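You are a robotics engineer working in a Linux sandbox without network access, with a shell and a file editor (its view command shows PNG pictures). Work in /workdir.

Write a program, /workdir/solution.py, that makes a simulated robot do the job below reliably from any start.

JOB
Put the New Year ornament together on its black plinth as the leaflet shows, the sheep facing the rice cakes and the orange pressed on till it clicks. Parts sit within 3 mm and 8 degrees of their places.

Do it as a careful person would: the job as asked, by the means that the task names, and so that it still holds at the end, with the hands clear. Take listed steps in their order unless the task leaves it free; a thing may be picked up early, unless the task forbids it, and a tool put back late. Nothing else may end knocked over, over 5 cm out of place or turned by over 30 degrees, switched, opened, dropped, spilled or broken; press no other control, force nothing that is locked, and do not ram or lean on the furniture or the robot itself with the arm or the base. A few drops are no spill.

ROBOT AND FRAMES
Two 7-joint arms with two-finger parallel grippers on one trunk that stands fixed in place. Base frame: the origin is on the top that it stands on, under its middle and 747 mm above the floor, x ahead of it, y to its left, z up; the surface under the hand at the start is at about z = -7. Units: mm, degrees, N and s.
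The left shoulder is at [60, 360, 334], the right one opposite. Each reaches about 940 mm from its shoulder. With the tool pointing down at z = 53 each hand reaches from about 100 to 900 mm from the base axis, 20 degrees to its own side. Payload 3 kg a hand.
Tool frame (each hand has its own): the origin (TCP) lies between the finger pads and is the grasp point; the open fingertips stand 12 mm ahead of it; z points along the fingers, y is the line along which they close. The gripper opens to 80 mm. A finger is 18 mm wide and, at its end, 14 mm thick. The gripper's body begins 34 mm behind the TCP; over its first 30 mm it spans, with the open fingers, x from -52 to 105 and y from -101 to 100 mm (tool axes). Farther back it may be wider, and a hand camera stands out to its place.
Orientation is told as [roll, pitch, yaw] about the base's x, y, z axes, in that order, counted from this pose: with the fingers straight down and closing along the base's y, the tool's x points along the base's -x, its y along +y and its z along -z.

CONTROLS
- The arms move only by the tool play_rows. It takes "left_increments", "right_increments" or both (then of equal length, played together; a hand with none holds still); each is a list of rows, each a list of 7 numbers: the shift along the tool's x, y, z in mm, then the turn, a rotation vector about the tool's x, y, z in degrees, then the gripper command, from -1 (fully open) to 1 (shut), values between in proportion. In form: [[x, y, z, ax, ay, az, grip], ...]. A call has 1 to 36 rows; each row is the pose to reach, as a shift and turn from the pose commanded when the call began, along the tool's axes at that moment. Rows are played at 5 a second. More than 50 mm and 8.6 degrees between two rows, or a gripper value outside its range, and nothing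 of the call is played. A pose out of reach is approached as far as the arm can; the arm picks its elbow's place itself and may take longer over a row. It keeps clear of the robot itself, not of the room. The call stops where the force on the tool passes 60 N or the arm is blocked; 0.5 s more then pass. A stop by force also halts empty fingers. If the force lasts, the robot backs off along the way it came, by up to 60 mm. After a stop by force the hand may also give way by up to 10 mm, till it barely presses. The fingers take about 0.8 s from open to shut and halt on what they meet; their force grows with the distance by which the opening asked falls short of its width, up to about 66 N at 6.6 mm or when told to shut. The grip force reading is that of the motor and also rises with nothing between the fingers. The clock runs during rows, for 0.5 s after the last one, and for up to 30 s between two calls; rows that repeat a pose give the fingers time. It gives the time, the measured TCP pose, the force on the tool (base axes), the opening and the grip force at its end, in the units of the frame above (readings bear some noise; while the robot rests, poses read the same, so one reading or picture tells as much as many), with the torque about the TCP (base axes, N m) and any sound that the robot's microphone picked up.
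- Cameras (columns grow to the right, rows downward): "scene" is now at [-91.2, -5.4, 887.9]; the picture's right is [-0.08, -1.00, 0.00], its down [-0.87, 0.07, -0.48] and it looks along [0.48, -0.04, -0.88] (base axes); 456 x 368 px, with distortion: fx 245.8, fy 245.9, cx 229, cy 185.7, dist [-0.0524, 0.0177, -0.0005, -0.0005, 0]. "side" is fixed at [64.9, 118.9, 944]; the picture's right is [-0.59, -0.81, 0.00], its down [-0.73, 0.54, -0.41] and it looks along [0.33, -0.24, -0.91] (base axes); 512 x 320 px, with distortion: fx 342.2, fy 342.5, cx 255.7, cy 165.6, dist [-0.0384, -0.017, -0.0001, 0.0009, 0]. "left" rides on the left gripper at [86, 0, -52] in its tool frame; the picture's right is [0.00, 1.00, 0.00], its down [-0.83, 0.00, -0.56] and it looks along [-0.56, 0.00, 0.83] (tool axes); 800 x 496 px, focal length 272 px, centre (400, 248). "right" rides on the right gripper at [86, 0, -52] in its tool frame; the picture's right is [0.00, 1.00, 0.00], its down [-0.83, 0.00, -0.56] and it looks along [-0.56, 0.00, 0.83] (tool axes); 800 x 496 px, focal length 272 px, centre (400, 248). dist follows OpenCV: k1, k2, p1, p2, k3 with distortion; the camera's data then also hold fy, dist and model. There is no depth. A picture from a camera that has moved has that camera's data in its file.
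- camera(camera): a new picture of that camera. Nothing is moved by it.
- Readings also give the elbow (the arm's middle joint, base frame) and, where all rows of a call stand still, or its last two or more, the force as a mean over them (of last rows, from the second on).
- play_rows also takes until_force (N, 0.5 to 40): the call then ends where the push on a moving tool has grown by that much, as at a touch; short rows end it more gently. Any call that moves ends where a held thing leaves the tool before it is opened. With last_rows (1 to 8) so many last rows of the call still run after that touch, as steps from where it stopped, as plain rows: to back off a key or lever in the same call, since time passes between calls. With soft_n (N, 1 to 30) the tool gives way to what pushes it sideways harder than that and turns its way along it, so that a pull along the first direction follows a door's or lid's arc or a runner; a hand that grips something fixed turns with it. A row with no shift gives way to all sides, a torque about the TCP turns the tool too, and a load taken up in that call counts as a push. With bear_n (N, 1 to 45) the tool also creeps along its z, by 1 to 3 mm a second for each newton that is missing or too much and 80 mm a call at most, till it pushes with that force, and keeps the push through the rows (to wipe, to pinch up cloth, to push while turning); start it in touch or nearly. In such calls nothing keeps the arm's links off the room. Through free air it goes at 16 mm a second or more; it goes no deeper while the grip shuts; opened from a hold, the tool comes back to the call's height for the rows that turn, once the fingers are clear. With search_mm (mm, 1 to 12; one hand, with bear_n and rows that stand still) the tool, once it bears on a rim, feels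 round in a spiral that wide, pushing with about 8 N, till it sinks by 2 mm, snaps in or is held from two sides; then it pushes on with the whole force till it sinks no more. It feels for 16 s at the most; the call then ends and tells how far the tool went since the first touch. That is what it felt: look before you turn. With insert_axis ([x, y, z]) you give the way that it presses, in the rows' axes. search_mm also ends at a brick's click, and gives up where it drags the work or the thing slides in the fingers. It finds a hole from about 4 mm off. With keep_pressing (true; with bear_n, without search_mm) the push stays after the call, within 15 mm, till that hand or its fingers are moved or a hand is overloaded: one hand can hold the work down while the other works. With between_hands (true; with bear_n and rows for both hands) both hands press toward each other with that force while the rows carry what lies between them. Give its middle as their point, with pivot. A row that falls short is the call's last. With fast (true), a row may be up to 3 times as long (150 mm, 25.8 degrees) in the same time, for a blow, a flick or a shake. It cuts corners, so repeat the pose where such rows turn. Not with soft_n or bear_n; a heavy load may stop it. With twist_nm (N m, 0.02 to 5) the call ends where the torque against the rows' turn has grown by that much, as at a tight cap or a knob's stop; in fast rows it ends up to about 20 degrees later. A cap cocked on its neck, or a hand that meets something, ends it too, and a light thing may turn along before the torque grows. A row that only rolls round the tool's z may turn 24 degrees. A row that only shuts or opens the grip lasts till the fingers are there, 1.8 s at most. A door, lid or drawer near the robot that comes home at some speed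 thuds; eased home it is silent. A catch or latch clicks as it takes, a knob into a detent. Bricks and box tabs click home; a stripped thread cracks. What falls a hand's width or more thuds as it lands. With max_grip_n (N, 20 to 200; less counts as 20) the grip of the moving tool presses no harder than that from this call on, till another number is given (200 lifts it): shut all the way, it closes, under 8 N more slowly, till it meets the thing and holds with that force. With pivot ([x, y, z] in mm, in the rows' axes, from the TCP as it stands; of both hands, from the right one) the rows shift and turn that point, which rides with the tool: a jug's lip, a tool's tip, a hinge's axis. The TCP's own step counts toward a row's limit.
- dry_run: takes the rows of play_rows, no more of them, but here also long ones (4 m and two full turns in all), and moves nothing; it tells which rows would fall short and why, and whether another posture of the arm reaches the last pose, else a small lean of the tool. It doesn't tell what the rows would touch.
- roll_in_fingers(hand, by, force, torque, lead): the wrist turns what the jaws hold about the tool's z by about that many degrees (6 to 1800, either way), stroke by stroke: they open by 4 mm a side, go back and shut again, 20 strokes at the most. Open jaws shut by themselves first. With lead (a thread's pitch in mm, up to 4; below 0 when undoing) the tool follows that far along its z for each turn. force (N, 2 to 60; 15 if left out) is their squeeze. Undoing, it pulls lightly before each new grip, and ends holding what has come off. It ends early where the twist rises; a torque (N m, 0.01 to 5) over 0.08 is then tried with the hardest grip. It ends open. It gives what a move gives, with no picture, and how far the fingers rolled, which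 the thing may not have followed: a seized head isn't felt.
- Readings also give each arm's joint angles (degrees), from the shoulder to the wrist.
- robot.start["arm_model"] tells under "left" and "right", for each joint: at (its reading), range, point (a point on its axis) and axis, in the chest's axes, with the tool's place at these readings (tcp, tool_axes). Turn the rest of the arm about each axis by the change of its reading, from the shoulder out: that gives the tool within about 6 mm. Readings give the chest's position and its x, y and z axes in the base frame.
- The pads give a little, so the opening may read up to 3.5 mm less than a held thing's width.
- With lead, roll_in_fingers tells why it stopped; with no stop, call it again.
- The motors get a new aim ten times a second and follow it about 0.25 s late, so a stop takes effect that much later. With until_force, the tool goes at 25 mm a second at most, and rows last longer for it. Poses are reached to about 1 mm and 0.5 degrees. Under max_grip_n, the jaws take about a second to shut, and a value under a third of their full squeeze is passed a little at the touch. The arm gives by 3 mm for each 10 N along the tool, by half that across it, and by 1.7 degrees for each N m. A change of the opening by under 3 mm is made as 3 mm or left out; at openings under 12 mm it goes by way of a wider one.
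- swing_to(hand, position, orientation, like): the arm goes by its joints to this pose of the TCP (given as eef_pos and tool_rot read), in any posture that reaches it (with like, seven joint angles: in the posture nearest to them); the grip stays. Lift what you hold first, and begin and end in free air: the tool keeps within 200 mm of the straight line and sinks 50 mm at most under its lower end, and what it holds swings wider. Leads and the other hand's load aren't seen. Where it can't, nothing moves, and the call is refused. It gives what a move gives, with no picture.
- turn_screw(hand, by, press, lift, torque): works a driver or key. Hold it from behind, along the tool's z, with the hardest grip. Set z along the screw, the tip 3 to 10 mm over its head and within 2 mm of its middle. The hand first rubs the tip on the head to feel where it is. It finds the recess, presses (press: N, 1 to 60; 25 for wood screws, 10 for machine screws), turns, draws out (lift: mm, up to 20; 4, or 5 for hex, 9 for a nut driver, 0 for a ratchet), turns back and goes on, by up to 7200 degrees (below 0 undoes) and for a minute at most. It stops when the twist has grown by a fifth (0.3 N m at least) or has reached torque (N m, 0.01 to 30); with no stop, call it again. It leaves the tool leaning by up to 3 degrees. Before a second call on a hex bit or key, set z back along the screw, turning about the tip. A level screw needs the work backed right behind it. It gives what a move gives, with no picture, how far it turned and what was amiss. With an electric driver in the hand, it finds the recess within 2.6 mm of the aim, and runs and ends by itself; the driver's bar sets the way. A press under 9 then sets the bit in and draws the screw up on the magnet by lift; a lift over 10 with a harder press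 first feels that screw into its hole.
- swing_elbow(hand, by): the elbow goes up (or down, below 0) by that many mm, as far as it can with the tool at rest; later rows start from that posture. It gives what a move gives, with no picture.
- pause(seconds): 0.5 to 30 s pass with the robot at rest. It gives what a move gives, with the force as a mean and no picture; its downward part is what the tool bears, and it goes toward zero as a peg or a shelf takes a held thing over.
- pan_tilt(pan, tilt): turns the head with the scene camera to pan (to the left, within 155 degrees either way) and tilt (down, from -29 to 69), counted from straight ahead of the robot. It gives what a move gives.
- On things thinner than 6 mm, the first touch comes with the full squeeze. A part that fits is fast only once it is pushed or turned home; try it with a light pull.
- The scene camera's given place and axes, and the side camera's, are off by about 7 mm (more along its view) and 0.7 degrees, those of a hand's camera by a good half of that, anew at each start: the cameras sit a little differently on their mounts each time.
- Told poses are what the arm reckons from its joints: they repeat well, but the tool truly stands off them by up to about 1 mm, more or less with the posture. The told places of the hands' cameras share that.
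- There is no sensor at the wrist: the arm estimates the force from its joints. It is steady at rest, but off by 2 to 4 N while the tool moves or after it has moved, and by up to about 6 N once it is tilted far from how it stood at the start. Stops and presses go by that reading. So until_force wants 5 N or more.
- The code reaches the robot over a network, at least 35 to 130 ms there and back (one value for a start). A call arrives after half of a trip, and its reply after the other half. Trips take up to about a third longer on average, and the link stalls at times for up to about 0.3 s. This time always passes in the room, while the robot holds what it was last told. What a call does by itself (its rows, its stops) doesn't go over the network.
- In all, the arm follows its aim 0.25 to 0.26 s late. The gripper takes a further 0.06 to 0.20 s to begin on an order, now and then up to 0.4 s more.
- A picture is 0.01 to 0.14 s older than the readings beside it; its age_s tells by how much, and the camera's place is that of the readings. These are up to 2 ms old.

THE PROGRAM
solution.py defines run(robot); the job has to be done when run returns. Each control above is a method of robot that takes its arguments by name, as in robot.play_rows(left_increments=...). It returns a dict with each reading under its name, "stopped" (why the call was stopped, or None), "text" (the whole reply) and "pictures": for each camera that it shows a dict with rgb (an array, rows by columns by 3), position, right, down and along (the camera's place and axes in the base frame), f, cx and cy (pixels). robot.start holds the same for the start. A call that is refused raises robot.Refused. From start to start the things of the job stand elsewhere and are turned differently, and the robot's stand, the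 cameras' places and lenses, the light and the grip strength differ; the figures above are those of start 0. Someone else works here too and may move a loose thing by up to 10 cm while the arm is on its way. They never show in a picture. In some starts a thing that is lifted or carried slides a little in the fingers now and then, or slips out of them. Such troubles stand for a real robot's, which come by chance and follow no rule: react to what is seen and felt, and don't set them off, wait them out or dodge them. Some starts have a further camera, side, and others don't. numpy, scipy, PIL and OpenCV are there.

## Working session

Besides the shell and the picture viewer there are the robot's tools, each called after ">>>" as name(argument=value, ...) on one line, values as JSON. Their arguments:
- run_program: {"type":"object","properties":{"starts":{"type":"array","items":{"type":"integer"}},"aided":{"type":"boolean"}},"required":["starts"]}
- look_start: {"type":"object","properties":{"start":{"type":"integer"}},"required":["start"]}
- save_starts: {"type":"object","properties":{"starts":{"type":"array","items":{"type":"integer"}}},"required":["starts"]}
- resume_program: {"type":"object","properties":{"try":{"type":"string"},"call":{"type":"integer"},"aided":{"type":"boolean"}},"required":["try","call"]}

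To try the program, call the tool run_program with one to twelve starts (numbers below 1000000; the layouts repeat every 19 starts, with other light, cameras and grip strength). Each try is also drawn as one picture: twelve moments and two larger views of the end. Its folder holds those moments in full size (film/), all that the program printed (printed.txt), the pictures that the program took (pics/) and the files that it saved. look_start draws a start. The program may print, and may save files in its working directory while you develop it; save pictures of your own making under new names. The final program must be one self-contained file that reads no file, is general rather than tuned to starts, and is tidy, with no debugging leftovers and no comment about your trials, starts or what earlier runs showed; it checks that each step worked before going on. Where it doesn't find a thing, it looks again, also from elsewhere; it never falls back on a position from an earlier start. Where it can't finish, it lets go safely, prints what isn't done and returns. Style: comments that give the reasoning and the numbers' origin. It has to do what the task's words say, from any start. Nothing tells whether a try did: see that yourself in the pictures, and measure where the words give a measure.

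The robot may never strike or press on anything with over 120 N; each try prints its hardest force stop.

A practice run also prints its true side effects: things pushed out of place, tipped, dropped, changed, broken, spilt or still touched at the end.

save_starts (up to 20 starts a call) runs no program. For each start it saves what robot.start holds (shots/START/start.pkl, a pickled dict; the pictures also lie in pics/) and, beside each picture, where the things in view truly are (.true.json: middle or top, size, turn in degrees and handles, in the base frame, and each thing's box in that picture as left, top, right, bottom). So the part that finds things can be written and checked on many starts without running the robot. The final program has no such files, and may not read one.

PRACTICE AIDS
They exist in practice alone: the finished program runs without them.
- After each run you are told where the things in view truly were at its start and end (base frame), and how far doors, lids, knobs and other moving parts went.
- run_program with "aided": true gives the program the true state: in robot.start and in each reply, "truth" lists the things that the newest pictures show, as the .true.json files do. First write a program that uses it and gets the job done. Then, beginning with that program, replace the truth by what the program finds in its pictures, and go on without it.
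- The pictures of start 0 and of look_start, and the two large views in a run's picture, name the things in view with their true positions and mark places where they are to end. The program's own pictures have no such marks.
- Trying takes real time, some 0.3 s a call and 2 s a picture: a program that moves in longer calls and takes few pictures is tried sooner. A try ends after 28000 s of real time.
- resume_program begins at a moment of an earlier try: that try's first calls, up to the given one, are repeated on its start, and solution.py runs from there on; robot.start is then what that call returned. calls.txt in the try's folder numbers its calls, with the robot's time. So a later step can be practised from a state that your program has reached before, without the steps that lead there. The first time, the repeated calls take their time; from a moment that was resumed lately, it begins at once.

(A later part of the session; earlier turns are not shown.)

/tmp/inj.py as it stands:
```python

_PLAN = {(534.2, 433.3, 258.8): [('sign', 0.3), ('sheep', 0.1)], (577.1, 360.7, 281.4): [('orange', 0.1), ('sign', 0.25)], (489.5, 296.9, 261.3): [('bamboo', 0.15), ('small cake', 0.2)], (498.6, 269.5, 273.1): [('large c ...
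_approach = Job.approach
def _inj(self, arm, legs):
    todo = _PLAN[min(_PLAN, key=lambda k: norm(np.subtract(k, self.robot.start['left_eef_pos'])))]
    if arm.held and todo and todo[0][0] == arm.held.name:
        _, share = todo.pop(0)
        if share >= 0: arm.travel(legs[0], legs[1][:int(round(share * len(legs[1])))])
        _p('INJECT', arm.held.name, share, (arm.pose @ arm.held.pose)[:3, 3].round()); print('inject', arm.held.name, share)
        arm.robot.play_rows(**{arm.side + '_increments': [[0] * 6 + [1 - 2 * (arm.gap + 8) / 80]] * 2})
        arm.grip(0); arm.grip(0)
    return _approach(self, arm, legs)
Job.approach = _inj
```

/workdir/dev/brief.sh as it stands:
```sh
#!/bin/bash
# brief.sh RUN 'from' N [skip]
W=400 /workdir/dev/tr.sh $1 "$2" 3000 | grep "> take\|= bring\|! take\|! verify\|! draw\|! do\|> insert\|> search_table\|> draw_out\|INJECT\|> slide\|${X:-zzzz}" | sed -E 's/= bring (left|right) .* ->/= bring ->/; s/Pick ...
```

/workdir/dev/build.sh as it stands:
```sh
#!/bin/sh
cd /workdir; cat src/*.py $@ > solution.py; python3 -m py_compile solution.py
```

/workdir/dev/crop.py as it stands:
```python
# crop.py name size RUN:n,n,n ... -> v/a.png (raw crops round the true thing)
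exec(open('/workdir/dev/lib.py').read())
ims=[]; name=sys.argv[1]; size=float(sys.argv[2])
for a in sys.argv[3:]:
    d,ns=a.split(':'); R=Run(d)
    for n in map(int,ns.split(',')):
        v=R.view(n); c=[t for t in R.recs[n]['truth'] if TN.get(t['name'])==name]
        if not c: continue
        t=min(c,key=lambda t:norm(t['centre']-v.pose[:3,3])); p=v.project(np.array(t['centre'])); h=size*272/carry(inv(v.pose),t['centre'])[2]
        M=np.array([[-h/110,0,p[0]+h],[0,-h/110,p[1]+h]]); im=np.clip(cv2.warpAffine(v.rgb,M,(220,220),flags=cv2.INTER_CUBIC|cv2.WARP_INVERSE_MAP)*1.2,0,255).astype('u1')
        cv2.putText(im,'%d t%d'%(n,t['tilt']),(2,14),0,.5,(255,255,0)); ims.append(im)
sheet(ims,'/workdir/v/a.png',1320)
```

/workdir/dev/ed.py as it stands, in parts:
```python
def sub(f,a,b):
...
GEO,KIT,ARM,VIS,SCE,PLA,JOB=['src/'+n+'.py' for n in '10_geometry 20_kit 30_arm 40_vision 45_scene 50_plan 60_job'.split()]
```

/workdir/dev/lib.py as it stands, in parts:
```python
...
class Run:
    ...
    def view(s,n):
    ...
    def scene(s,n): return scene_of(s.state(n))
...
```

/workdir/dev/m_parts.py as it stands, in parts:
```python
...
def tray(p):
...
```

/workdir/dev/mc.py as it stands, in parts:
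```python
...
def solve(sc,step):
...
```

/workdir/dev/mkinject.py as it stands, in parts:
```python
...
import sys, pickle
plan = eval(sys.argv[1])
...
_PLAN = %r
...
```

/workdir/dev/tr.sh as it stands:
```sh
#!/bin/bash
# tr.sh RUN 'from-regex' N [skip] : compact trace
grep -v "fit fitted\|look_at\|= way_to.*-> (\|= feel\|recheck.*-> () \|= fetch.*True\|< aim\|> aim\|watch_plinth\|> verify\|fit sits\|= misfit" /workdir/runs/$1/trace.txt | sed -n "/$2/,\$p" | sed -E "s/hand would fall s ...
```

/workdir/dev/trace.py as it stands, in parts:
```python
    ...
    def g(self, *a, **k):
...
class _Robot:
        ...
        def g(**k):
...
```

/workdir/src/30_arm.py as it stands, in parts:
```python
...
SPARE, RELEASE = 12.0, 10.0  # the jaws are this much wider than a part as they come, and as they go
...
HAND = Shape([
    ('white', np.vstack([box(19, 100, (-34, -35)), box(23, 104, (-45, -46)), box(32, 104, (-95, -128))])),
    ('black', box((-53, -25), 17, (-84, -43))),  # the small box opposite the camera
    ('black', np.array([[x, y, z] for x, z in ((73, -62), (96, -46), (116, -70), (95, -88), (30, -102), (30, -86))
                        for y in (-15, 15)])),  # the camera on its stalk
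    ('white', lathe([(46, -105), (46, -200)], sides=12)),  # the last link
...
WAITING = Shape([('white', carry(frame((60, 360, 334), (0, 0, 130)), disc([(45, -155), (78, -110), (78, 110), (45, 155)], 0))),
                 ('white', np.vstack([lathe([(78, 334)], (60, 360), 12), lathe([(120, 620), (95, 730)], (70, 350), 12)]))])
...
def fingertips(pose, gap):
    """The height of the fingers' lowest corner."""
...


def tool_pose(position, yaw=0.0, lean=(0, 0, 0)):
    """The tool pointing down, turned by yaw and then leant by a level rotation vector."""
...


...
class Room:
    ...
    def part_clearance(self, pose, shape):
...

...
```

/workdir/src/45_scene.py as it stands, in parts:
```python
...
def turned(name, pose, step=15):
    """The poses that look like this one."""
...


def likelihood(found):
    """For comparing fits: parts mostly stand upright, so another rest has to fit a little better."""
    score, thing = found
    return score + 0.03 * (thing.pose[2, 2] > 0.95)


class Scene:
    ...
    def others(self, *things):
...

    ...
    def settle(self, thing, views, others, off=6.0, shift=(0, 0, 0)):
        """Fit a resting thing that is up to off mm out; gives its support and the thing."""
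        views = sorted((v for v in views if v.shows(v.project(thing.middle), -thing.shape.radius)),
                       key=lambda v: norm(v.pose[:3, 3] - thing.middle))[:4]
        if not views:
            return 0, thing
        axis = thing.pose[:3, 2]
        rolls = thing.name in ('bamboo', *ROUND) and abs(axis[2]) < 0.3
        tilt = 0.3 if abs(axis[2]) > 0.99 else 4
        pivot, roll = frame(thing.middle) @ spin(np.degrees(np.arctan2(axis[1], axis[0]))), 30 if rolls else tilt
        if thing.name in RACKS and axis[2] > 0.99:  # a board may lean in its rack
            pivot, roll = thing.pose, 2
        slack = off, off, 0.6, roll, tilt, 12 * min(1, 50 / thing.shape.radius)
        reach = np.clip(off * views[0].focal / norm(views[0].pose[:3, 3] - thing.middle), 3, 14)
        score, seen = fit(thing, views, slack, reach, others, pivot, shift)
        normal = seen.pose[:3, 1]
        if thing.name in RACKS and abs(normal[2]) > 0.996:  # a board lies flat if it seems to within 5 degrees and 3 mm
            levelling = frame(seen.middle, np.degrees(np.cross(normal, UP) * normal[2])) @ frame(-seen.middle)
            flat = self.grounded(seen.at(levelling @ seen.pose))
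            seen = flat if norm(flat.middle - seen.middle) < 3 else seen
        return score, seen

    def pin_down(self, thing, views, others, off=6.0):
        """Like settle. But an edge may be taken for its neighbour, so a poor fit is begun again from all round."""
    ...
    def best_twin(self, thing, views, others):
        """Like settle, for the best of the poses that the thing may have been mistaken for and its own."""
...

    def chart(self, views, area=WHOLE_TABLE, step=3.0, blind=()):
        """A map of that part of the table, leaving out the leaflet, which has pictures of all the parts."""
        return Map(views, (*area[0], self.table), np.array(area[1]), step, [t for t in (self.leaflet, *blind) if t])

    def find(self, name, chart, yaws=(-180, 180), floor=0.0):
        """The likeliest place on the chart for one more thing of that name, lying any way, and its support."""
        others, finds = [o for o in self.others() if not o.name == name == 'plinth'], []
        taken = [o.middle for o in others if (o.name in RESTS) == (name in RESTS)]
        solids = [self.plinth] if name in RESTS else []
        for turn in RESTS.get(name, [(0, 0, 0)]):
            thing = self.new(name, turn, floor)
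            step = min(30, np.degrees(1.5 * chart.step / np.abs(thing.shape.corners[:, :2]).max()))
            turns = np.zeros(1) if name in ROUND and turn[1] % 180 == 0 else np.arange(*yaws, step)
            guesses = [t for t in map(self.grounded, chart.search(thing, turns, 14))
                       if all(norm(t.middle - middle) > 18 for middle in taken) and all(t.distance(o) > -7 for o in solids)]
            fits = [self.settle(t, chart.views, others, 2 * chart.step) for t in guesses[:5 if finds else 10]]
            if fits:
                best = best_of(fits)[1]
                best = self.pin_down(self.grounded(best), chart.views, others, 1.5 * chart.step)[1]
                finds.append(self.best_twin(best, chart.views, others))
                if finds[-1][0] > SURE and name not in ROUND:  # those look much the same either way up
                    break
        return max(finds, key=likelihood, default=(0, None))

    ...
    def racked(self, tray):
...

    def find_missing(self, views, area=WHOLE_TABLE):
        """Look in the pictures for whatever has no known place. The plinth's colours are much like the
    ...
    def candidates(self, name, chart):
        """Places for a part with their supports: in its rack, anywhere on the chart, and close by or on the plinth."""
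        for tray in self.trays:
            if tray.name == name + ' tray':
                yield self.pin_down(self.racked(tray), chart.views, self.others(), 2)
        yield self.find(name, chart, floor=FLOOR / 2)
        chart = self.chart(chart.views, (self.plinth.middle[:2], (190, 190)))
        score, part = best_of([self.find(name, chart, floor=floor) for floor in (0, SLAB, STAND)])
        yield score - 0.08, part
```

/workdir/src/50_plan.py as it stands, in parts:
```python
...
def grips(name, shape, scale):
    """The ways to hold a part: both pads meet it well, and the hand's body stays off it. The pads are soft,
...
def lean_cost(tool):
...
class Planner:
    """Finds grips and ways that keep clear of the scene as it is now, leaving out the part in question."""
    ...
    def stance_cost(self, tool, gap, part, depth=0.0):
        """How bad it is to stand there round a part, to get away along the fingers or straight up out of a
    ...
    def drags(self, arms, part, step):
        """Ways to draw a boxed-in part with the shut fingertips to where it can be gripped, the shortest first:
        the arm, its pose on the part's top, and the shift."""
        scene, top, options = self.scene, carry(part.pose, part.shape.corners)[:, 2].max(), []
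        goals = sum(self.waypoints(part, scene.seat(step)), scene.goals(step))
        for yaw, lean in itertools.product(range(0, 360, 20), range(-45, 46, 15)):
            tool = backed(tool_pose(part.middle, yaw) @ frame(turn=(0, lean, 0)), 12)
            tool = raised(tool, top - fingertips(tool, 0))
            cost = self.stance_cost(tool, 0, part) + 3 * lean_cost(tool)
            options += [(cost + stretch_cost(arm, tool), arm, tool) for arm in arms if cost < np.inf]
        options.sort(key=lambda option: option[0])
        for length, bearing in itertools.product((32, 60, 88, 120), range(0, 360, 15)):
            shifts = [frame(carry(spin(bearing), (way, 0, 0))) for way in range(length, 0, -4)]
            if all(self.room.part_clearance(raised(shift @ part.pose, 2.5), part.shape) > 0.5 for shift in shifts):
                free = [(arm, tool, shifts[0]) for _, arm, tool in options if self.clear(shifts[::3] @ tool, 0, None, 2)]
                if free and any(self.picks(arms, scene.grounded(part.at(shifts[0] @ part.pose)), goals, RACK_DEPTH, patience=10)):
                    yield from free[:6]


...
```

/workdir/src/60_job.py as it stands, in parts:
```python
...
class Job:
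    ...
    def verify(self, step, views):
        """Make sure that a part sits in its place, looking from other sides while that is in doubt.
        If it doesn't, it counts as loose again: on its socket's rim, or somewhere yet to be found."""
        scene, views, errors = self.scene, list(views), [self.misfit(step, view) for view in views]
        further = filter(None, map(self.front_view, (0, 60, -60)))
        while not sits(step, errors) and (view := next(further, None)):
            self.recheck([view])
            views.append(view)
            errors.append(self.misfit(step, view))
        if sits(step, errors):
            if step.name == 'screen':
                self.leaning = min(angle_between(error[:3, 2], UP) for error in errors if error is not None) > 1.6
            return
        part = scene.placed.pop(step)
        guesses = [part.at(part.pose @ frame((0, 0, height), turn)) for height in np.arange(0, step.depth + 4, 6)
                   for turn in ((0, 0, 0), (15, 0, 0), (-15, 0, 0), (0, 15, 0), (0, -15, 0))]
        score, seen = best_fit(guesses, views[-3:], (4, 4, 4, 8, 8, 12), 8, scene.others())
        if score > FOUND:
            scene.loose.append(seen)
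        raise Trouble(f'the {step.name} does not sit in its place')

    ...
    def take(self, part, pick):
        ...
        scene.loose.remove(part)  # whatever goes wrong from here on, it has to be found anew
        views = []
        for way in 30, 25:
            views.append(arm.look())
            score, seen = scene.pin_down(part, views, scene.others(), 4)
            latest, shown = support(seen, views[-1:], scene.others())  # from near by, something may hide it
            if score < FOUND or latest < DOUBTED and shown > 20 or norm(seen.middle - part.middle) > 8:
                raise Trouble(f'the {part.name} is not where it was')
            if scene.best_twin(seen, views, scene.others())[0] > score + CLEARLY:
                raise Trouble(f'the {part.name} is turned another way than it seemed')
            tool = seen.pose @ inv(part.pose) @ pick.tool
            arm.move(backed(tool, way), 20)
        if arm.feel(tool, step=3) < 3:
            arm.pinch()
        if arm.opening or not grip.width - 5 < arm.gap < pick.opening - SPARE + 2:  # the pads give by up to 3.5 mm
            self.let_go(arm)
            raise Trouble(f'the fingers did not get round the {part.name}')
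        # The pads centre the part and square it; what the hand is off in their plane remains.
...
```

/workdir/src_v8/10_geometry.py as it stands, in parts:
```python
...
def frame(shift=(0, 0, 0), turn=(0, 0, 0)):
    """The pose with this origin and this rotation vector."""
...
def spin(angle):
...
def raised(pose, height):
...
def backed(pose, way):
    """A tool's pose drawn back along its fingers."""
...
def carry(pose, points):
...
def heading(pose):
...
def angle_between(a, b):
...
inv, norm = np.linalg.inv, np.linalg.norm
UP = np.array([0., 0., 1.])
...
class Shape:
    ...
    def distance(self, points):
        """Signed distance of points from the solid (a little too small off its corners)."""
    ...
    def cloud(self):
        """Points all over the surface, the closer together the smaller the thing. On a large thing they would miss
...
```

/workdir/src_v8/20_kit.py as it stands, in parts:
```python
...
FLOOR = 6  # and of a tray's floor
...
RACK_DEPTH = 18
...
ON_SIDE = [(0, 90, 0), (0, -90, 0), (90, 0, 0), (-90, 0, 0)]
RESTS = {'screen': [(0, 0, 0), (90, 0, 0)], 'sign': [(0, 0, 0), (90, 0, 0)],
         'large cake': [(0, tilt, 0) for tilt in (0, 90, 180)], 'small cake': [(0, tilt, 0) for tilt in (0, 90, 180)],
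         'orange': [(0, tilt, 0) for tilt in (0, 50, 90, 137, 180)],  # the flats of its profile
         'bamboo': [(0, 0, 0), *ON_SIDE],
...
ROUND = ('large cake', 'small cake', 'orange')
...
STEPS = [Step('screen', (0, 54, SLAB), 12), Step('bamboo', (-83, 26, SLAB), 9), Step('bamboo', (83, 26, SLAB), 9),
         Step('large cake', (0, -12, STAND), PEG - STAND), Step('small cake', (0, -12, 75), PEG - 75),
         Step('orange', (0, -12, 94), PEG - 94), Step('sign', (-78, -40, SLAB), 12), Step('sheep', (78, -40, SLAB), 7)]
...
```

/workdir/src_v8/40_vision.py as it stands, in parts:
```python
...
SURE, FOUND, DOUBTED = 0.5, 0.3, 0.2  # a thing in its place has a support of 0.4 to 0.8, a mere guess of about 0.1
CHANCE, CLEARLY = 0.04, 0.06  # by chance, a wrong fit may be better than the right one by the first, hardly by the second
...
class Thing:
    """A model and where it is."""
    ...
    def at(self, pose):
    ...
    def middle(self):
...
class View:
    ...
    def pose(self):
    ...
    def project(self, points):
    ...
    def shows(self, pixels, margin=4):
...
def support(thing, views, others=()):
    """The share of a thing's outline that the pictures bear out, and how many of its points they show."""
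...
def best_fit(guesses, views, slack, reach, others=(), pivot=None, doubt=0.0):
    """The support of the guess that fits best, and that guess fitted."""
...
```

View /workdir/v/b.png

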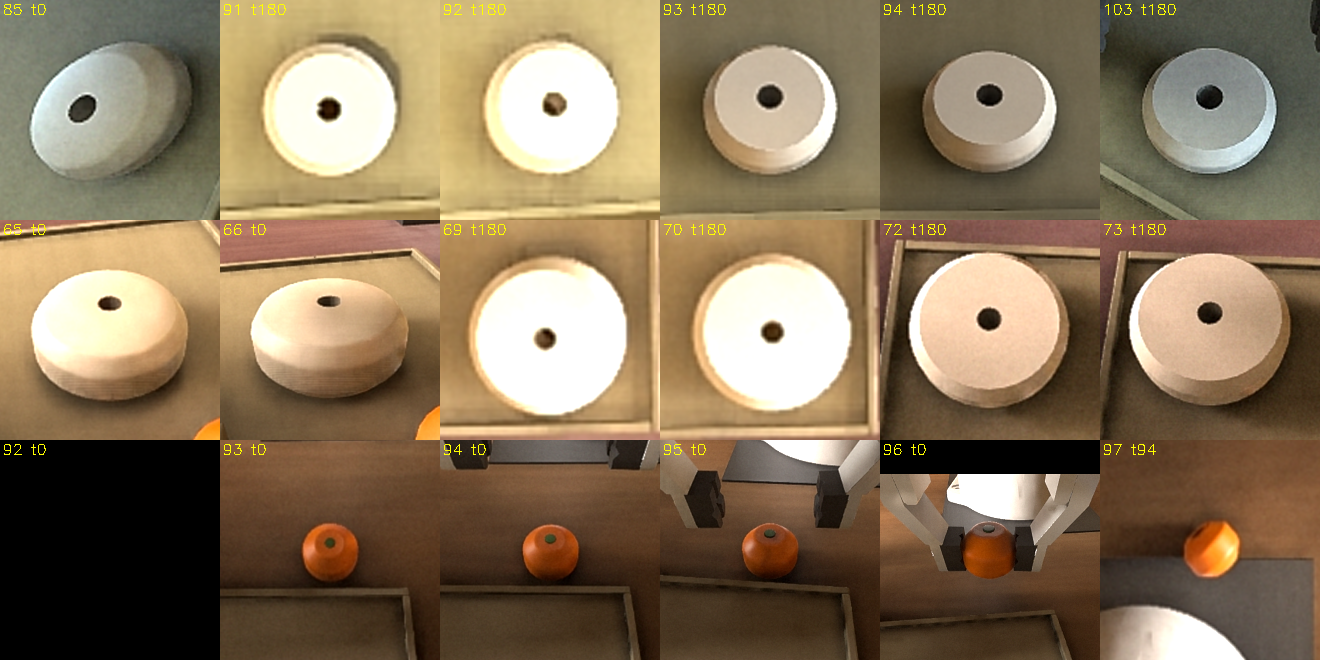

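```bash
cd /workdir && export OMP_NUM_THREADS=1 OPENBLAS_NUM_THREADS=1; python3 - <<'EOF'
exec(open('/workdir/dev/ed.py').read())
sub(JOB,"""            if scene.best_twin(seen, views, scene.others())[0] > score + CLEARLY:
                raise Trouble""","""            twin_score, twin = scene.best_twin(seen, views, scene.others())
            if twin_score > score + CLEARLY:
                scene.loose.append(twin)  # from afar, it would be mistaken again
                raise Trouble""")
EOF
grep -n "^TRUNK\|^WAITING" -A3 src/30_arm.py | cut -c1-170; cat > /tmp/t5.py <<'EOF'
import sys; A=sys.argv[1:]; sys.argv=sys.argv[:1]
exec(open('/workdir/dev/mc.py').read())
R=Run('038_start15'); sc=R.scene(101); step=STEPS[5]
part=Thing('orange',sc.shapes['orange'],frame((176.5,325.9,12.7),(104.6,36.2,-103.9))); sc.loose.append(part); P=Planner(sc,part)
print(part.middle,part.bottom-sc.table,'clear',P.room.part_clearance(raised(part.pose,2.5),part.shape))
ok=[(pose@g.pose) for pose in turned('orange',part.pose,15) for g in grips('orange',part.shape,sc.scale) if lean_cost(pose@g.pose)<9 and P.stance_cost(pose@g.pose,g.width+SPARE,part)<99]
print(len(ok),[round(float(WAITING.distance(carry(t,HAND.cloud[::23])).min())) for t in ok][:30])
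top=carry(part.pose, part.shape.corners)[:, 2].max(); o=[]
for yaw, lean in itertools.product(range(0, 360, 20), range(-45, 46, 15)):
    tool = backed(tool_pose(part.middle, yaw) @ frame(turn=(0, lean, 0)), 12); tool = raised(tool, top - fingertips(tool, 0))
    if P.stance_cost(tool,0,part)<99: o.append((yaw,lean,round(float(WAITING.distance(carry(tool,HAND.cloud[::23])).min()))))
print(o)
EOF
python3 /tmp/t5.py; for s in 12 9 18 3; do echo == $s; python3 dev/truthlog.py 038_start$s sign | sed 's/\.0//g; s/[(),]//g' | cut -c1-700; done
```

```text
23:TRUNK = Shape([('white', lathe([(92, 0), (75, 420)], (60, y), 12)) for y in (360, -360)]
24-              + [('dark', box((-60, 162), (y - 97, y + 97), (-5, 8))) for y in (360, -360)]
25-              + [('dark', lathe([(60, 0), (40, 600)], (-20, 0), 12))])
26-
--
30:WAITING = Shape([('white', carry(frame((60, 360, 334), (0, 0, 130)), disc([(45, -155), (78, -110), (78, 110), (45, 155)], 0))),
31-                 ('white', np.vstack([lathe([(78, 334)], (60, 360), 12), lathe([(120, 620), (95, 730)], (70, 350), 12)]))])
32-
33-
[167.12 318.24  12.7 ] -0.5563339084166188 clear -5.296486
0 []
[(0, 45, 103), (20, 45, 104), (120, -45, 155), (120, -30, 107), (140, -30, 112), (160, -30, 106), (180, -45, 130), (180, -30, 88), (200, -30, 67), (300, 45, 98), (320, 45, 101), (340, 45, 104)]
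== 12
0 11 321 189 31 -97 0 | 77 383 322 190 61 -97 0 | 78 393 292 183 3 163 90 | 82 414 292 201 3 163 90 | 88 436 292 201 33 163 90 | 89 440 272 220 140 155 90 | 90 442 272 219 45 155 90 | 91 450 277 220 3 155 90 | 98 484 276 220 33 155 90 | 99 489 284 220 139 -33 90 | 100 491 284 219 46 -33 90 | 101 499 282 224 3 -33 90 | 108 527 282 224 33 -33 90 | 109 531 271 221 140 79 90 | 110 533 271 221 46 79 90 | 111 541 270 221 3 80 90 | 118 573 270 221 33 80 90 | 119 577 332 -248 176 73 90 | 120 579 332 -248 46 72 89 | 121 587 332 -249 3 73 90 | 127 630 332 -249 33 72 90 | 128 635 334 268 174 -55 90 | 129 637 333 268 45 -55 90 | 130 645 333 268 3 -55 90 | 136 678 333 268 33 -54 90 | 137 682 332 270 141 
== 9
0 11 374 172 34 -90 0 | 79 356 373 171 64 -90 0 | 80 366 398 106 6 163 79 | 
== 18
0 11 357 88 36 -89 0 | 92 409 357 88 67 -89 0 | 93 419 427 7 13 -158 90 | 128 566 427 8 13 -158 90 | 
== 3
0 11 327 199 30 -85 0 | 93 428 328 199 60 -86 0 | 94 437 329 190 39 -85 22 | 
```

```bash
cd /workdir && dev/brief.sh 038_start12 'INJECT sign' 14 | cut -c1-110; echo; dev/brief.sh 038_start9 'INJECT sign' 22 | cut -c1-110
```

```text
386 INJECT sign 0.3 [303 146 137.]
399 > draw_out sign[283.5 152.9 3.3 -89.3 13.6 -13.6] sign
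424 > take sign[283.8 171 3.3 -89.2 13.7 -13.7] right grip[ 0 -12.4 30.9 15 86.9 23.3 0 ] w61.7)
441 = bring -> [259 192 3.2 155.2 81.7 -37.8 0 ] 
472 > take sign[264.5 191.9 3.6 -88.4 19.7 -19.7] right grip[ 0 -10.5 30.9 180 90 0 0 ] w61.7)
490 = bring -> [300.6 246 3.6 -32.5 -75.9 48.3 0 ] 
515 > take sign[ 299.3 248.8 3.2 -32.3 -108.4 108.4] right grip[ 0 -10.5 48.5 -90 90 0 0 ] w27.2)
532 = bring -> [241.7 225.6 3.3 79.5 -16.4 -88.5 0 ] 
561 > take sign[240.1 225.4 3.1 -64.1 76.8 -76.8] left grip[ 0 -12.4 48.5 90 75 0 0 ] w27.2)
578 = bring -> [ 302.6 -238.7 3.2 72.4 -27.2 -85.8 0 ] 
618 > take sign[ 303.2 -239.7 3.2 -60.2 81.9 -81.9] left grip[ 0 -12.4 48.5 -90 105 0 0 ] w27.2)
636 = bring -> [357.2 285.8 2.9 -54.7 -52 73.5 0 ] 
666 > take sign[358.4 284.4 3.1 -48.9 -94.3 94.3] right grip[ 0 -10.5 48.5 90 90 0 0 ] w27.2)
683 = bring -> [333.2 298.8 3.1 -2.2 -89.9 3.4 0 ] 

359 INJECT sign 0.25 [343 110 141.]
372 > draw_out sign[388.8 76.2 -0.7 -89 15.7 -15.7] sign
372 > search_table 1
408 > take sign[ 389.8 -317.3 5.9 -6 -124.5 124.5] right grip[ 0 -10.5 31.2 0 90 0 0 ] w62.4)
420 ! take the fingers did not get round the sign
440 > take sheep[ 336.3 -226.3 1.6 0.3 -0.1 -133.4] left grip[ 2 0 25.6 0 0 0 0 ] w21.4)
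457 = bring -> [341.7 1.5 -3.7 46.6 0 0 0 ] 
466 > draw_out sign[ 387 -346.5 5.8 -89.9 5 -4.9] sign
466 > search_table 4
505 > take sheep[ 341.3 1.5 -3.3 0 0 -133.7] left grip[ 2 0 22.6 180 0 0 0 ] w21.4)
522 = bring -> [341.7 -70.5 -3.7 46.3 0 0 0 ] 
531 > draw_out sign[ 196.3 32 21.3 29.3 -123.9 127 ] sign
531 > search_table 6
562 > draw_out sign[ 394.4 -284.2 5.8 -6.2 -124.3 124.3] sign
562 > search_table 7
596 > draw_out sign[ 391.1 -284.2 4.7 3.1 -119.7 119.8] sign
596 > search_table 8
629 > draw_out sign[ 55.2 17.3 -0.7 -78.2 53.1 -53.1] sign
629 > search_table 9
666 > take sign[ 394.4 -284.2 5.8 -6.2 -124.4 124.4] right grip[ 0 -12.4 31.2 165 86.9 -23.3 0 ] w62.4)
678 ! take the fingers did not get round the sign
695 > take sign[376.3 171.2 4.8 -1.6 0 -95.9] left grip[ -2.5 0 56.4 180 0 -30 0 ] w6.0)
```

```bash
cd /workdir && export OMP_NUM_THREADS=1 OPENBLAS_NUM_THREADS=1; sed -n '/ 441 .*bring/,/ 515 /p' runs/038_start12/trace.txt | grep "dry\|= fetch\|= bring" | sed -E 's/ +/ /g' | cut -c1-220 | head -14; cat > /tmp/t6.py <<'EOF'
exec(open('/workdir/dev/lib.py').read())
ims=[]
EOF
python3 dev/crop.py sign 60 038_start9:80,81 038_start18:93,94 038_start3:94,96
```

```text
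 441 149 = bring right [12] -> [259. 192. 3.2 155.2 81.7 -37.8 0. ] 
 464 153 dry right hand would fall short: row 25 (row 25: the arm would meet the other arm; short by 36.0 mm and 0.0 degrees; no clear posture reaches the last pose from here; it does with the tool turned by [6.0,
 466 153 dry right hand would fall short: row 25 (row 25: the arm would meet the other arm; short by 34.0 mm and 0.0 degrees; no clear posture reaches the last pose from here; it does with the tool turned by [6.0,
 466 154 = fetch sign[264.5 191.9 3.6 -88.4 19.7 -19.7] ((0, [275.8 78. 13.9 52.6 0. 0. 0. ])) -> False 
 468 156 dry right hand would fall short: row 24 (row 24: the arm would meet the robot's body; short by 7.0 mm and 0.0 degrees; no clear posture reaches the last pose from here; it does with the tool turned by [8.
 470 156 dry right hand would fall short: row 24 (row 24: the arm would meet the robot's body; short by 7.0 mm and 0.0 degrees; no clear posture reaches the last pose from here; it does with the tool turned by [8.
 470 157 = fetch sign[264.5 191.9 3.6 -88.4 19.7 -19.7] ((0, [ 325.9 188.3 0.6 -178.1 121.6 -132.3 0. ]), (0, [ 325.9 188.3 0.6 1.9 121.6 -132.3 0. ])) -> False 
 484 168 = fetch sign[264.5 191.9 3.6 -88.4 19.7 -19.7] [9] -> True 
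 490 169 = bring right [9] -> [300.6 246. 3.6 -32.5 -75.9 48.3 0. ] 
 513 172 dry right hand would fall short: row 26 (row 26: the arm would meet the other arm; short by 36.0 mm and 0.0 degrees; no clear posture reaches the last pose from here; it does with the tool turned by [6.0,
 513 173 = fetch sign[ 299.3 248.8 3.2 -32.3 -108.4 108.4] ((0, [275.8 78. 13.9 52.6 0. 0. 0. ])) -> False 
```

View /workdir/v/a.png

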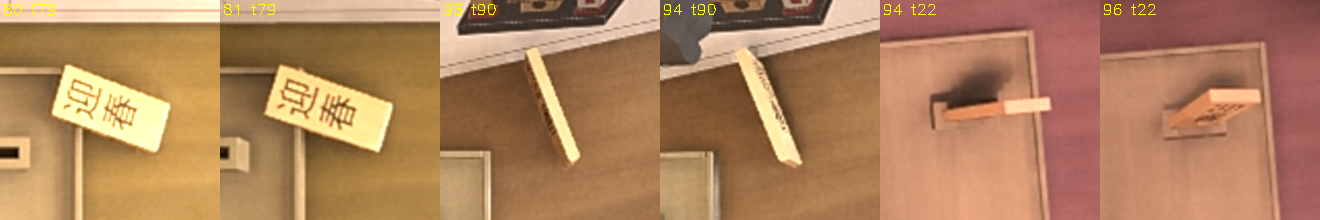

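```bash
cd /workdir && export OMP_NUM_THREADS=1 OPENBLAS_NUM_THREADS=1; grep -n "^def best_of" -A16 src/40_vision.py; grep -n "^SURE\|^FOUND\|DOUBTED, \|^CHANCE" src/*.py; python3 - <<'EOF'
exec(open('/workdir/dev/ed.py').read())
sub(KIT,"""RESTS = {'screen': [(0, 0, 0), (90, 0, 0)], 'sign': [(0, 0, 0), (90, 0, 0)],
""","""RESTS = {'screen': [(0, 0, 0), (90, 0, 0)],
         'sign': [(tilt, 0, 0) for tilt in (0, 90, 79, 101)],  # the last two with one end on a tray's rim
""")
sub(SCE,"""        yield self.find(name, chart, floor=FLOOR / 2)
""","""        yield self.find(name, chart, floor=FLOOR / 2)
        for part in racked:
            yield self.cocked(part, RACK_DEPTH, chart.views)
""")
sub(SCE,"""        for tray in self.trays:
            if tray.name == name + ' tray':
                yield self.pin_down(self.racked(tray), chart.views, self.others(), 2)
""","""        racked = [self.racked(tray) for tray in self.trays if tray.name == name + ' tray']
        for part in racked:
            yield self.pin_down(part, chart.views, self.others(), 2)
""")
sub(SCE,"in its rack, anywhere on the chart, and close by or on the plinth","in its rack, anywhere on the chart, cocked in the rack, and by or on the plinth")
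sub(SCE,"""        views = sorted((v for v in views if v.shows(v.project(thing.middle), -thing.shape.radius)),
                       key=lambda v: norm(v.pose[:3, 3] - thing.middle))[:4]
""","""        views = nearest(views, thing)
""")
sub(SCE,"""def likelihood(found):""","""def nearest(views, thing):
    \"\"\"The four pictures that show a thing from nearest.\"\"\"
    views = [view for view in views if view.shows(view.project(thing.middle), -thing.shape.radius)]
    return sorted(views, key=lambda view: norm(view.pose[:3, 3] - thing.middle))[:4]


def likelihood(found):""")
sub(SCE,"""    def chart(self, views""","""    def cocked(self, part, depth, views):
        \"\"\"Like settle, for a part that sticks somewhere on its way into a socket that deep.\"\"\"
        guesses = [part.at(part.pose @ frame((0, 0, height), turn)) for height in np.arange(0, depth + 4, 6)
                   for turn in ((0, 0, 0), (15, 0, 0), (-15, 0, 0), (0, 15, 0), (0, -15, 0))]
        return best_fit(guesses, nearest(views, part), (4, 4, 4, 8, 8, 12), 8, self.others())

    def chart(self, views""")
sub(JOB,"""        part = scene.placed.pop(step)
        guesses = [part.at(part.pose @ frame((0, 0, height), turn)) for height in np.arange(0, step.depth + 4, 6)
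                   for turn in ((0, 0, 0), (15, 0, 0), (-15, 0, 0), (0, 15, 0), (0, -15, 0))]
        score, seen = best_fit(guesses, views[-3:], (4, 4, 4, 8, 8, 12), 8, scene.others())
""","""        score, seen = scene.cocked(scene.placed.pop(step), step.depth, views[-3:])
""")
sub(PLA,"""        for length, bearing in itertools.product((32, 60, 88, 120), range(0, 360, 15)):
            shifts = [frame(carry(spin(bearing), (way, 0, 0))) for way in range(length, 0, -4)]
            if all(self.room.part_clearance(raised(shift @ part.pose, 2.5), part.shape) > 0.5 for shift in shifts):
""","""        for length, bearing in itertools.product((32, 60, 88, 120), range(0, 360, 15)):
            shifts = [frame(carry(spin(bearing), (way, 0, 0))) for way in range(length, -1, -4)]
            room = [self.room.part_clearance(raised(shift @ part.pose, 2.5), part.shape) for shift in shifts]
            if room[0] > 0.5 and min(room) > min(0.5, room[-1] - 1):  # it may be drawn off what it is propped on
""")
EOF
cat > /tmp/t6.py <<'EOF'
import sys; A=sys.argv[1:]; sys.argv=sys.argv[:1]
exec(open('/workdir/dev/mc.py').read())
for d,ns,k in ('038_start9',(80,81,82),6),('038_start9',range(83,91),6),('038_start3',(94,95,96),6),('038_start15',(97,98,99),5),('038_start18',(93,94,95),6):
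    R=Run(d); sc=R.scene(ns[0]); name=STEPS[k].name; sc.loose=[t for t in sc.loose if t.name!=name]; vs=[R.view(n) for n in ns]; t0=time.time()
    sc.find_missing(vs); p=[t for t in sc.loose if t.name==name]
    print(d,[(t.middle.round(),round(angle_between(t.pose[:3,2],UP)),round(heading(t.pose)),round(support(t,nearest(vs,t),sc.others(t))[0],2)) for t in p],round(time.time()-t0),flush=True)
    if p: print('   ',solve(sc,STEPS[k]) or 'ok')
print(sc.cocked(sc.racked(sc.trays[0]),18,[]))
EOF
QUICK=1 timeout 560 python3 /tmp/t6.py
```

```text
200:def best_of(fits, doubt=0.0):
201-    """The best of some pairs of a support and a thing; to beat the first, another has to be better by doubt."""
202-    return max(fits, key=lambda found: found[0] + doubt * (found is fits[0]))
203-
204-
205-def best_fit(guesses, views, slack, reach, others=(), pivot=None, doubt=0.0):
206-    """The support of the guess that fits best, and that guess fitted."""
207-    return best_of([fit(guess, views, slack, reach, others, pivot) for guess in guesses], doubt)
208-
209-
210-class Calibration:
211-    """The kit's scale, the table's height and how the cameras sit, from pictures of the plinth from several sides.
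212-    The plinth is found in each picture by itself, and all is then set to bring its corners to where they were found."""
213-
214-    def __init__(self):
215-        self.corners = Shape(MODELS['plinth']).corners[::10]
216-        self.marks = []  # for each hand, its pictures with the corners' pixels
src/40_vision.py:10:SURE, FOUND, DOUBTED = 0.5, 0.3, 0.2  # a thing in its place has a support of 0.4 to 0.8, a mere guess of about 0.1
src/40_vision.py:11:CHANCE, CLEARLY = 0.04, 0.06  # by chance, a wrong fit may be better than the right one by the first, hardly by the second
038_start9 [(array([400., 105.,  -1.]), 90, -20, np.float64(0.53))] 1
    <drag [-23. -23.] lean 0>
038_start9 [(array([ 387., -348.,    6.]), 90, 174, np.float64(0.63))] 2
    [sig 26 [344.   4.] 90]
038_start3 [(array([329., 189.,  39.]), 20, -85, np.float64(0.73))] 3
    ok
038_start15 [(array([167., 318.,  13.]), 90, -41, np.float64(0.71))] 3
    <drag [32.  0.] lean 30>
038_start18 [(array([ 499., -426.,   15.]), 101, -168, np.float64(0.44))] 9
    [she 36 [308.  88.] 0]<drag [ 23. -23.] lean 15>
(0.0, <__main__.Thing object at 0x7fba9928a510>)
```

```bash
cd /workdir && export OMP_NUM_THREADS=1 OPENBLAS_NUM_THREADS=1; python3 - <<'EOF'
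exec(open('/workdir/dev/ed.py').read())
sub(SCE,"if finds[-1][0] > SURE and name not in ROUND:  # those look much the same either way up","if finds[-1][0] > SURE and name not in (*ROUND, 'sign'):  # those look much the same in other rests")
EOF
QUICK=1 timeout 560 python3 /tmp/t6.py 2>&1 | head -4; grep -n "PARKED" -B3 src/30_arm.py | head; grep -h "^ *[0-9]* *[0-9]* *dry" runs/02[0-4]_*/trace.txt runs/03[4-8]_*/trace.txt | sed -E 's/.*\(rows? [0-9 to,]*: ([^;]*);.*/\1/' | sort | uniq -c | sort -rn | head -5;  grep -c "meet the other arm" runs/02[0-4]_*/trace.txt runs/03[4-8]_*/trace.txt | grep -v ":0" | tr '\n' ' '
```

```text
038_start9 [(array([398., 106.,   6.]), 81, -18, np.float64(0.64))] 2
    <drag [-23. -23.] lean 15>
038_start9 [(array([398., 106.,   7.]), 80, -17, np.float64(0.73))] 4
    <drag [-28. -16.] lean 0>
26-
27-# An arm that waits is turned out and back, so that neither its shoulder nor its elbow juts towards the work.
28-# These are its joints then, and the left arm's shoulder and upper arm as far as the robot's guard keeps off them.
29:PARKED = np.array([-130., -10, 0, 125, 0, 65, -45])
     52 the arm is stretched
     50 the arm would meet the robot's body
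     33 the arm would meet the other arm
runs/020_start32/trace.txt:3 runs/020_start36/trace.txt:1 runs/020_start39/trace.txt:1 runs/022_start51/trace.txt:1 runs/022_start58/trace.txt:1 runs/022_start59/trace.txt:2 runs/035_start13/trace.txt:1 runs/035_start5/trace.txt:4 runs/037_start12/trace.txt:2 runs/038_start12/trace.txt:17 
```

```bash
cd /workdir && awk 'length>140{print FILENAME": "FNR": "length}' src/*.py; python3 dev/mkinject.py "{9:[('sign',0.25)], 6:[('small cake',0.2)], 13:[('large cake',0.2)], 15:[('orange',0.25)], 3:[('sign',0.0)], 8:[('large cake',0.1),('small cake',0.15)]}" && dev/build.sh dev/trace.py /tmp/inj.py
```

```text
(no output)
```

>>> run_program(starts=[9,6,13,15,3,8], aided=true)

```text
start 9: the program ran to its end; ended at 872 s after 575 calls; force stops 0; side effects: none; picture: runs/039_start9/film.png
truly, at the start (base frame, mm): ornament plinth middle [251.0, -52.0, 47.0], turned 103.0 degrees; large rice cake middle [281.0, 172.0, 13.0], turned -90.0 degrees; small rice cake middle [264.0, -238.0, 12.0], turned -95.0 degrees; gold screen middle [370.0, -312.0, 59.0], turned -95.0 degrees; bamboo decoration middle [345.0, 248.0, 42.0], turned -8.0 degrees; bamboo decoration middle [236.0, -386.0, 36.0], turned -136.0 degrees; greeting sign middle [374.0, 172.0, 34.0], turned -90.0 degrees; clay sheep middle [333.0, -251.0, 22.0], turned -133.0 degrees; wooden orange middle [402.0, 251.0, 14.0], turned 45.0 degrees; ornament leaflet middle [544.0, -40.0, 129.0], turned -90.0 degrees; yuzu soap middle [652.0, 470.0, 9.0], turned -90.0 degrees; blue t-shirt middle [453.0, 466.0, 7.0], its own corners (two of the hem, then the upper outer ends) [[573.0, 489.0, 8.0], [572.0, 422.0, 5.0], [481.0, 393.0, 6.0], [485.0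, 538.0, 8.0]], the middle of its top edge [577.0, 467.0, 4.0], 27% lying open; rice cake board middle [325.0, 211.0, 8.0], turned -90.0 degrees; gold screen board middle [309.0, -286.0, 8.0], turned -95.0 degrees
truly, at the end (base frame, mm): ornament plinth middle [251.0, -52.0, 47.0], turned 103.0 degrees; large rice cake middle [262.0, -49.0, 59.0], turned 22.0 degrees; small rice cake middle [262.0, -49.0, 79.0], turned 53.0 degrees; gold screen middle [199.0, -64.0, 72.0], turned 103.0 degrees; bamboo decoration middle [206.0, 21.0, 55.0], turned 102.0 degrees; bamboo decoration middle [245.0, -137.0, 55.0], turned 102.0 degrees; greeting sign middle [307.0, -118.0, 47.0], turned -77.0 degrees; clay sheep middle [272.0, 29.0, 36.0], turned 103.0 degrees; wooden orange middle [262.0, -49.0, 101.0], turned 52.0 degrees
inject sign 0.25
sign: the sign slipped out of the fingers
sign: the sign is not where it was
The ornament is together.

start 6: the program ran to its end; ended at 1774 s after 1107 calls; force stops 0; side effects: none; picture: runs/039_start6/film.png
truly, at the start (base frame, mm): ornament plinth middle [274.0, -64.0, 46.0], turned -106.0 degrees; large rice cake middle [295.0, 161.0, 13.0], turned -81.0 degrees; small rice cake middle [360.0, -244.0, 11.0], turned -86.0 degrees; gold screen middle [472.0, -298.0, 56.0], turned -86.0 degrees; bamboo decoration middle [255.0, 242.0, 40.0], turned -170.0 degrees; bamboo decoration middle [438.0, -337.0, 40.0], turned 97.0 degrees; greeting sign middle [383.0, 176.0, 32.0], turned -81.0 degrees; clay sheep middle [429.0, -228.0, 21.0], turned -28.0 degrees; wooden orange middle [345.0, 308.0, 8.0], turned 33.0 degrees; ornament leaflet middle [592.0, 2.0, 129.0], turned -79.0 degrees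; rice cake board middle [330.0, 205.0, 8.0], turned -81.0 degrees; blue t-shirt middle [414.0, 499.0, 8.0], its own corners (two of the hem, then the upper outer ends) [[529.0, 541.0, 8.0], [539.0, 475.0, 5.0], [454.0, 431.0, 6.0], [435.0, 576.0, 8.0]], the middle of its top edge [537.0, 519.0, 4.0], 27% lying open; yuzu soap middle [610.0, 534.0, 8.0], turned -81.0 degrees; gold screen board middle [410.0, -283.0, 8.0], turned -86.0 degrees
truly, at the end (base frame, mm): ornament plinth middle [274.0, -65.0, 46.0], turned -106.0 degrees; large rice cake middle [263.0, -61.0, 56.0], turned -90.0 degrees; small rice cake middle [263.0, -62.0, 76.0], turned 82.0 degrees; gold screen middle [322.0, -79.0, 75.0], turned -106.0 degrees; bamboo decoration middle [318.0, 4.0, 53.0], turned -105.0 degrees; bamboo decoration middle [276.0, -147.0, 53.0], turned -107.0 degrees; greeting sign middle [257.0, 17.0, 46.0], turned -106.0 degrees; clay sheep middle [218.0, -123.0, 34.0], turned -106.0 degrees; wooden orange middle [263.0, -62.0, 97.0], turned 85.0 degrees
inject small cake 0.2
small cake: the small cake slipped out of the fingers
small cake: the small cake has been moved
small cake: the small cake is not where it was
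small cake: the small cake is not where it was
small cake: the small cake is not where it was
small cake: the small cake is not where it was
small cake: the small cake is not where it was
small cake: the fingers did not get round the small cake
Inspection: the screen does not sit in its place
screen: the screen has been moved
screen: the screen has been moved
screen: the screen is not where it was
Not done: the screen could not be put in its place; the screen is not in its place

start 13: the program ran to its end; ended at 813 s after 526 calls; force stops 0; side effects: none; picture: runs/039_start13/film.png
truly, at the start (base frame, mm): ornament plinth middle [299.0, -70.0, 44.0], turned -145.0 degrees; large rice cake middle [293.0, 112.0, 10.0], turned -89.0 degrees; small rice cake middle [294.0, -326.0, 8.0], turned -95.0 degrees; gold screen middle [402.0, -399.0, 56.0], turned -95.0 degrees; bamboo decoration middle [331.0, 275.0, 33.0], turned 3.0 degrees; bamboo decoration middle [398.0, -225.0, 33.0], turned 62.0 degrees; greeting sign middle [388.0, 114.0, 30.0], turned -89.0 degrees; clay sheep middle [268.0, -406.0, 18.0], turned -171.0 degrees; wooden orange middle [397.0, 190.0, 10.0], turned -105.0 degrees; ornament leaflet middle [565.0, -67.0, 125.0], turned -88.0 degrees; blue t-shirt middle [459.0, 430.0, 4.0], its own corners (two of the hem, then the upper outer ends) [[579.0, 455.0, 4.0], [580.0, 389.0, 1.0], [489.0, 357.0, 2.0], [490.0, 503.0, 4.0]], the middle of its top edge [584.0, 433.0, 0.0], 27% lying open; rice cake board middle [337.0, 153.0, 5.0], turned -89.0 degrees; yuzu soap middle [658.0, 437.0, 4.0], turned -89.0 degrees
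truly, at the end (base frame, mm): ornament plinth middle [302.0, -73.0, 44.0], turned -144.0 degrees; large rice cake middle [294.0, -64.0, 56.0], turned -166.0 degrees; small rice cake middle [295.0, -63.0, 76.0], turned -11.0 degrees; gold screen middle [333.0, -116.0, 69.0], turned -144.0 degrees; bamboo decoration middle [250.0, -142.0, 52.0], turned -144.0 degrees; bamboo decoration middle [384.0, -46.0, 52.0], turned -142.0 degrees; greeting sign middle [342.0, 4.0, 44.0], turned -145.0 degrees; clay sheep middle [218.0, -84.0, 32.0], turned -145.0 degrees; wooden orange middle [295.0, -63.0, 98.0], turned -24.0 degrees
inject large cake 0.2
large cake: the large cake slipped out of the fingers
large cake: the large cake is turned another way than it seemed
The ornament is together.

start 15: the program ran to its end; ended at 929 s after 589 calls; force stops 0; side effects: none; picture: runs/039_start15/film.png
truly, at the start (base frame, mm): ornament plinth middle [273.0, 44.0, 50.0], turned -3.0 degrees; large rice cake middle [392.0, 205.0, 16.0], turned -1.0 degrees; small rice cake middle [304.0, -303.0, 14.0], turned -1.0 degrees; gold screen middle [370.0, -190.0, 61.0], turned -1.0 degrees; bamboo decoration middle [465.0, 285.0, 38.0], turned -149.0 degrees; bamboo decoration middle [455.0, -258.0, 38.0], turned -82.0 degrees; greeting sign middle [393.0, 299.0, 36.0], turned -1.0 degrees; clay sheep middle [232.0, -178.0, 18.0], turned -63.0 degrees; wooden orange middle [245.0, 309.0, 10.0], turned -76.0 degrees; ornament leaflet middle [575.0, 21.0, 131.0], turned -94.0 degrees; blue t-shirt middle [482.0, 507.0, 10.0], its own corners (two of the hem, then the upper outer ends) [[602.0, 529.0, 10.0], [601.0, 462.0, 7.0], [510.0, 433.0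, 8.0], [515.0, 579.0, 10.0]], the middle of its top edge [606.0, 506.0, 6.0], 27% lying open; rice cake board middle [353.0, 250.0, 10.0], turned -1.0 degrees; yuzu soap middle [681.0, 508.0, 10.0], turned -91.0 degrees
truly, at the end (base frame, mm): ornament plinth middle [274.0, 44.0, 50.0], turned -3.0 degrees; large rice cake middle [273.0, 32.0, 61.0], turned -27.0 degrees; small rice cake middle [273.0, 31.0, 82.0], turned -58.0 degrees; gold screen middle [276.0, 97.0, 75.0], turned -3.0 degrees; bamboo decoration middle [357.0, 65.0, 58.0], turned -4.0 degrees; bamboo decoration middle [193.0, 74.0, 58.0], turned -2.0 degrees; greeting sign middle [194.0, 8.0, 50.0], turned -3.0 degrees; clay sheep middle [346.0, 1.0, 38.0], turned -3.0 degrees; wooden orange middle [273.0, 32.0, 104.0], turned 127.0 degrees
inject orange 0.25
orange: the orange slipped out of the fingers
The ornament is together.

start 3: the program ran to its end; ended at 596 s after 417 calls; force stops 0; side effects: none; picture: runs/039_start3/film.png
truly, at the start (base frame, mm): ornament plinth middle [265.0, -60.0, 43.0], turned -150.0 degrees; large rice cake middle [236.0, 191.0, 10.0], turned -85.0 degrees; small rice cake middle [267.0, -226.0, 8.0], turned -85.0 degrees; gold screen middle [383.0, -279.0, 54.0], turned -85.0 degrees; bamboo decoration middle [240.0, 126.0, 32.0], turned -6.0 degrees; bamboo decoration middle [300.0, -310.0, 38.0], turned 163.0 degrees; greeting sign middle [327.0, 199.0, 30.0], turned -85.0 degrees; clay sheep middle [317.0, -366.0, 13.0], turned -3.0 degrees; wooden orange middle [300.0, 131.0, 5.0], turned 171.0 degrees; ornament leaflet middle [520.0, -70.0, 126.0], turned -86.0 degrees; gold screen board middle [319.0, -265.0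, 5.0], turned -85.0 degrees; yuzu soap middle [577.0, 520.0, 6.0], turned -85.0 degrees; blue t-shirt middle [379.0, 498.0, 5.0], its own corners (two of the hem, then the upper outer ends) [[497.0, 532.0, 5.0], [502.0, 466.0, 2.0], [414.0, 428.0, 3.0], [404.0, 573.0, 5.0]], the middle of its top edge [503.0, 510.0, 1.0], 27% lying open
truly, at the end (base frame, mm): ornament plinth middle [265.0, -60.0, 43.0], turned -150.0 degrees; large rice cake middle [260.0, -50.0, 54.0], turned -173.0 degrees; small rice cake middle [259.0, -50.0, 75.0], turned 162.0 degrees; gold screen middle [291.0, -105.0, 68.0], turned -150.0 degrees; bamboo decoration middle [347.0, -42.0, 51.0], turned -151.0 degrees; bamboo decoration middle [208.0, -122.0, 51.0], turned -151.0 degrees; greeting sign middle [312.0, 10.0, 43.0], turned -150.0 degrees; clay sheep middle [184.0, -63.0, 32.0], turned -151.0 degrees; wooden orange middle [260.0, -50.0, 96.0], turned 30.0 degrees
inject sign 0.0
sign: the sign slipped out of the fingers
The ornament is together.

start 8: the program ran to its end; ended at 840 s after 560 calls; force stops 0; side effects: none; picture: runs/039_start8/film.png
truly, at the start (base frame, mm): ornament plinth middle [285.0, 75.0, 42.0], turned -159.0 degrees; large rice cake middle [354.0, 273.0, 10.0], turned -106.0 degrees; small rice cake middle [224.0, -152.0, 8.0], turned -99.0 degrees; gold screen middle [321.0, -231.0, 53.0], turned -99.0 degrees; bamboo decoration middle [433.0, 329.0, 37.0], turned -157.0 degrees; bamboo decoration middle [272.0, -228.0, 37.0], turned 168.0 degrees; greeting sign middle [440.0, 248.0, 29.0], turned -106.0 degrees; clay sheep middle [186.0, -242.0, 18.0], turned 71.0 degrees; wooden orange middle [350.0, 380.0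, 10.0], turned 35.0 degrees; ornament leaflet middle [572.0, 70.0, 126.0], turned -104.0 degrees; blue t-shirt middle [603.0, 525.0, 5.0], its own corners (two of the hem, then the upper outer ends) [[725.0, 517.0, 5.0], [708.0, 453.0, 2.0], [613.0, 447.0, 3.0], [652.0, 587.0, 5.0]], the middle of its top edge [724.0, 494.0, 1.0], 27% lying open; rice cake board middle [405.0, 297.0, 5.0], turned -106.0 degrees
truly, at the end (base frame, mm): ornament plinth middle [283.0, 74.0, 42.0], turned -159.0 degrees; large rice cake middle [279.0, 84.0, 53.0], turned 109.0 degrees; small rice cake middle [279.0, 84.0, 73.0], turned -92.0 degrees; gold screen middle [301.0, 26.0, 66.0], turned -159.0 degrees; bamboo decoration middle [365.0, 79.0, 50.0], turned -158.0 degrees; bamboo decoration middle [218.0, 23.0, 50.0], turned -159.0 degrees; greeting sign middle [338.0, 135.0, 42.0], turned -160.0 degrees; clay sheep middle [203.0, 83.0, 31.0], turned -159.0 degrees; wooden orange middle [279.0, 84.0, 94.0], turned -58.0 degrees
inject large cake 0.1
large cake: the large cake slipped out of the fingers
inject small cake 0.15
small cake: the small cake slipped out of the fingers
orange: the orange is not where it was
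The ornament is together.
```

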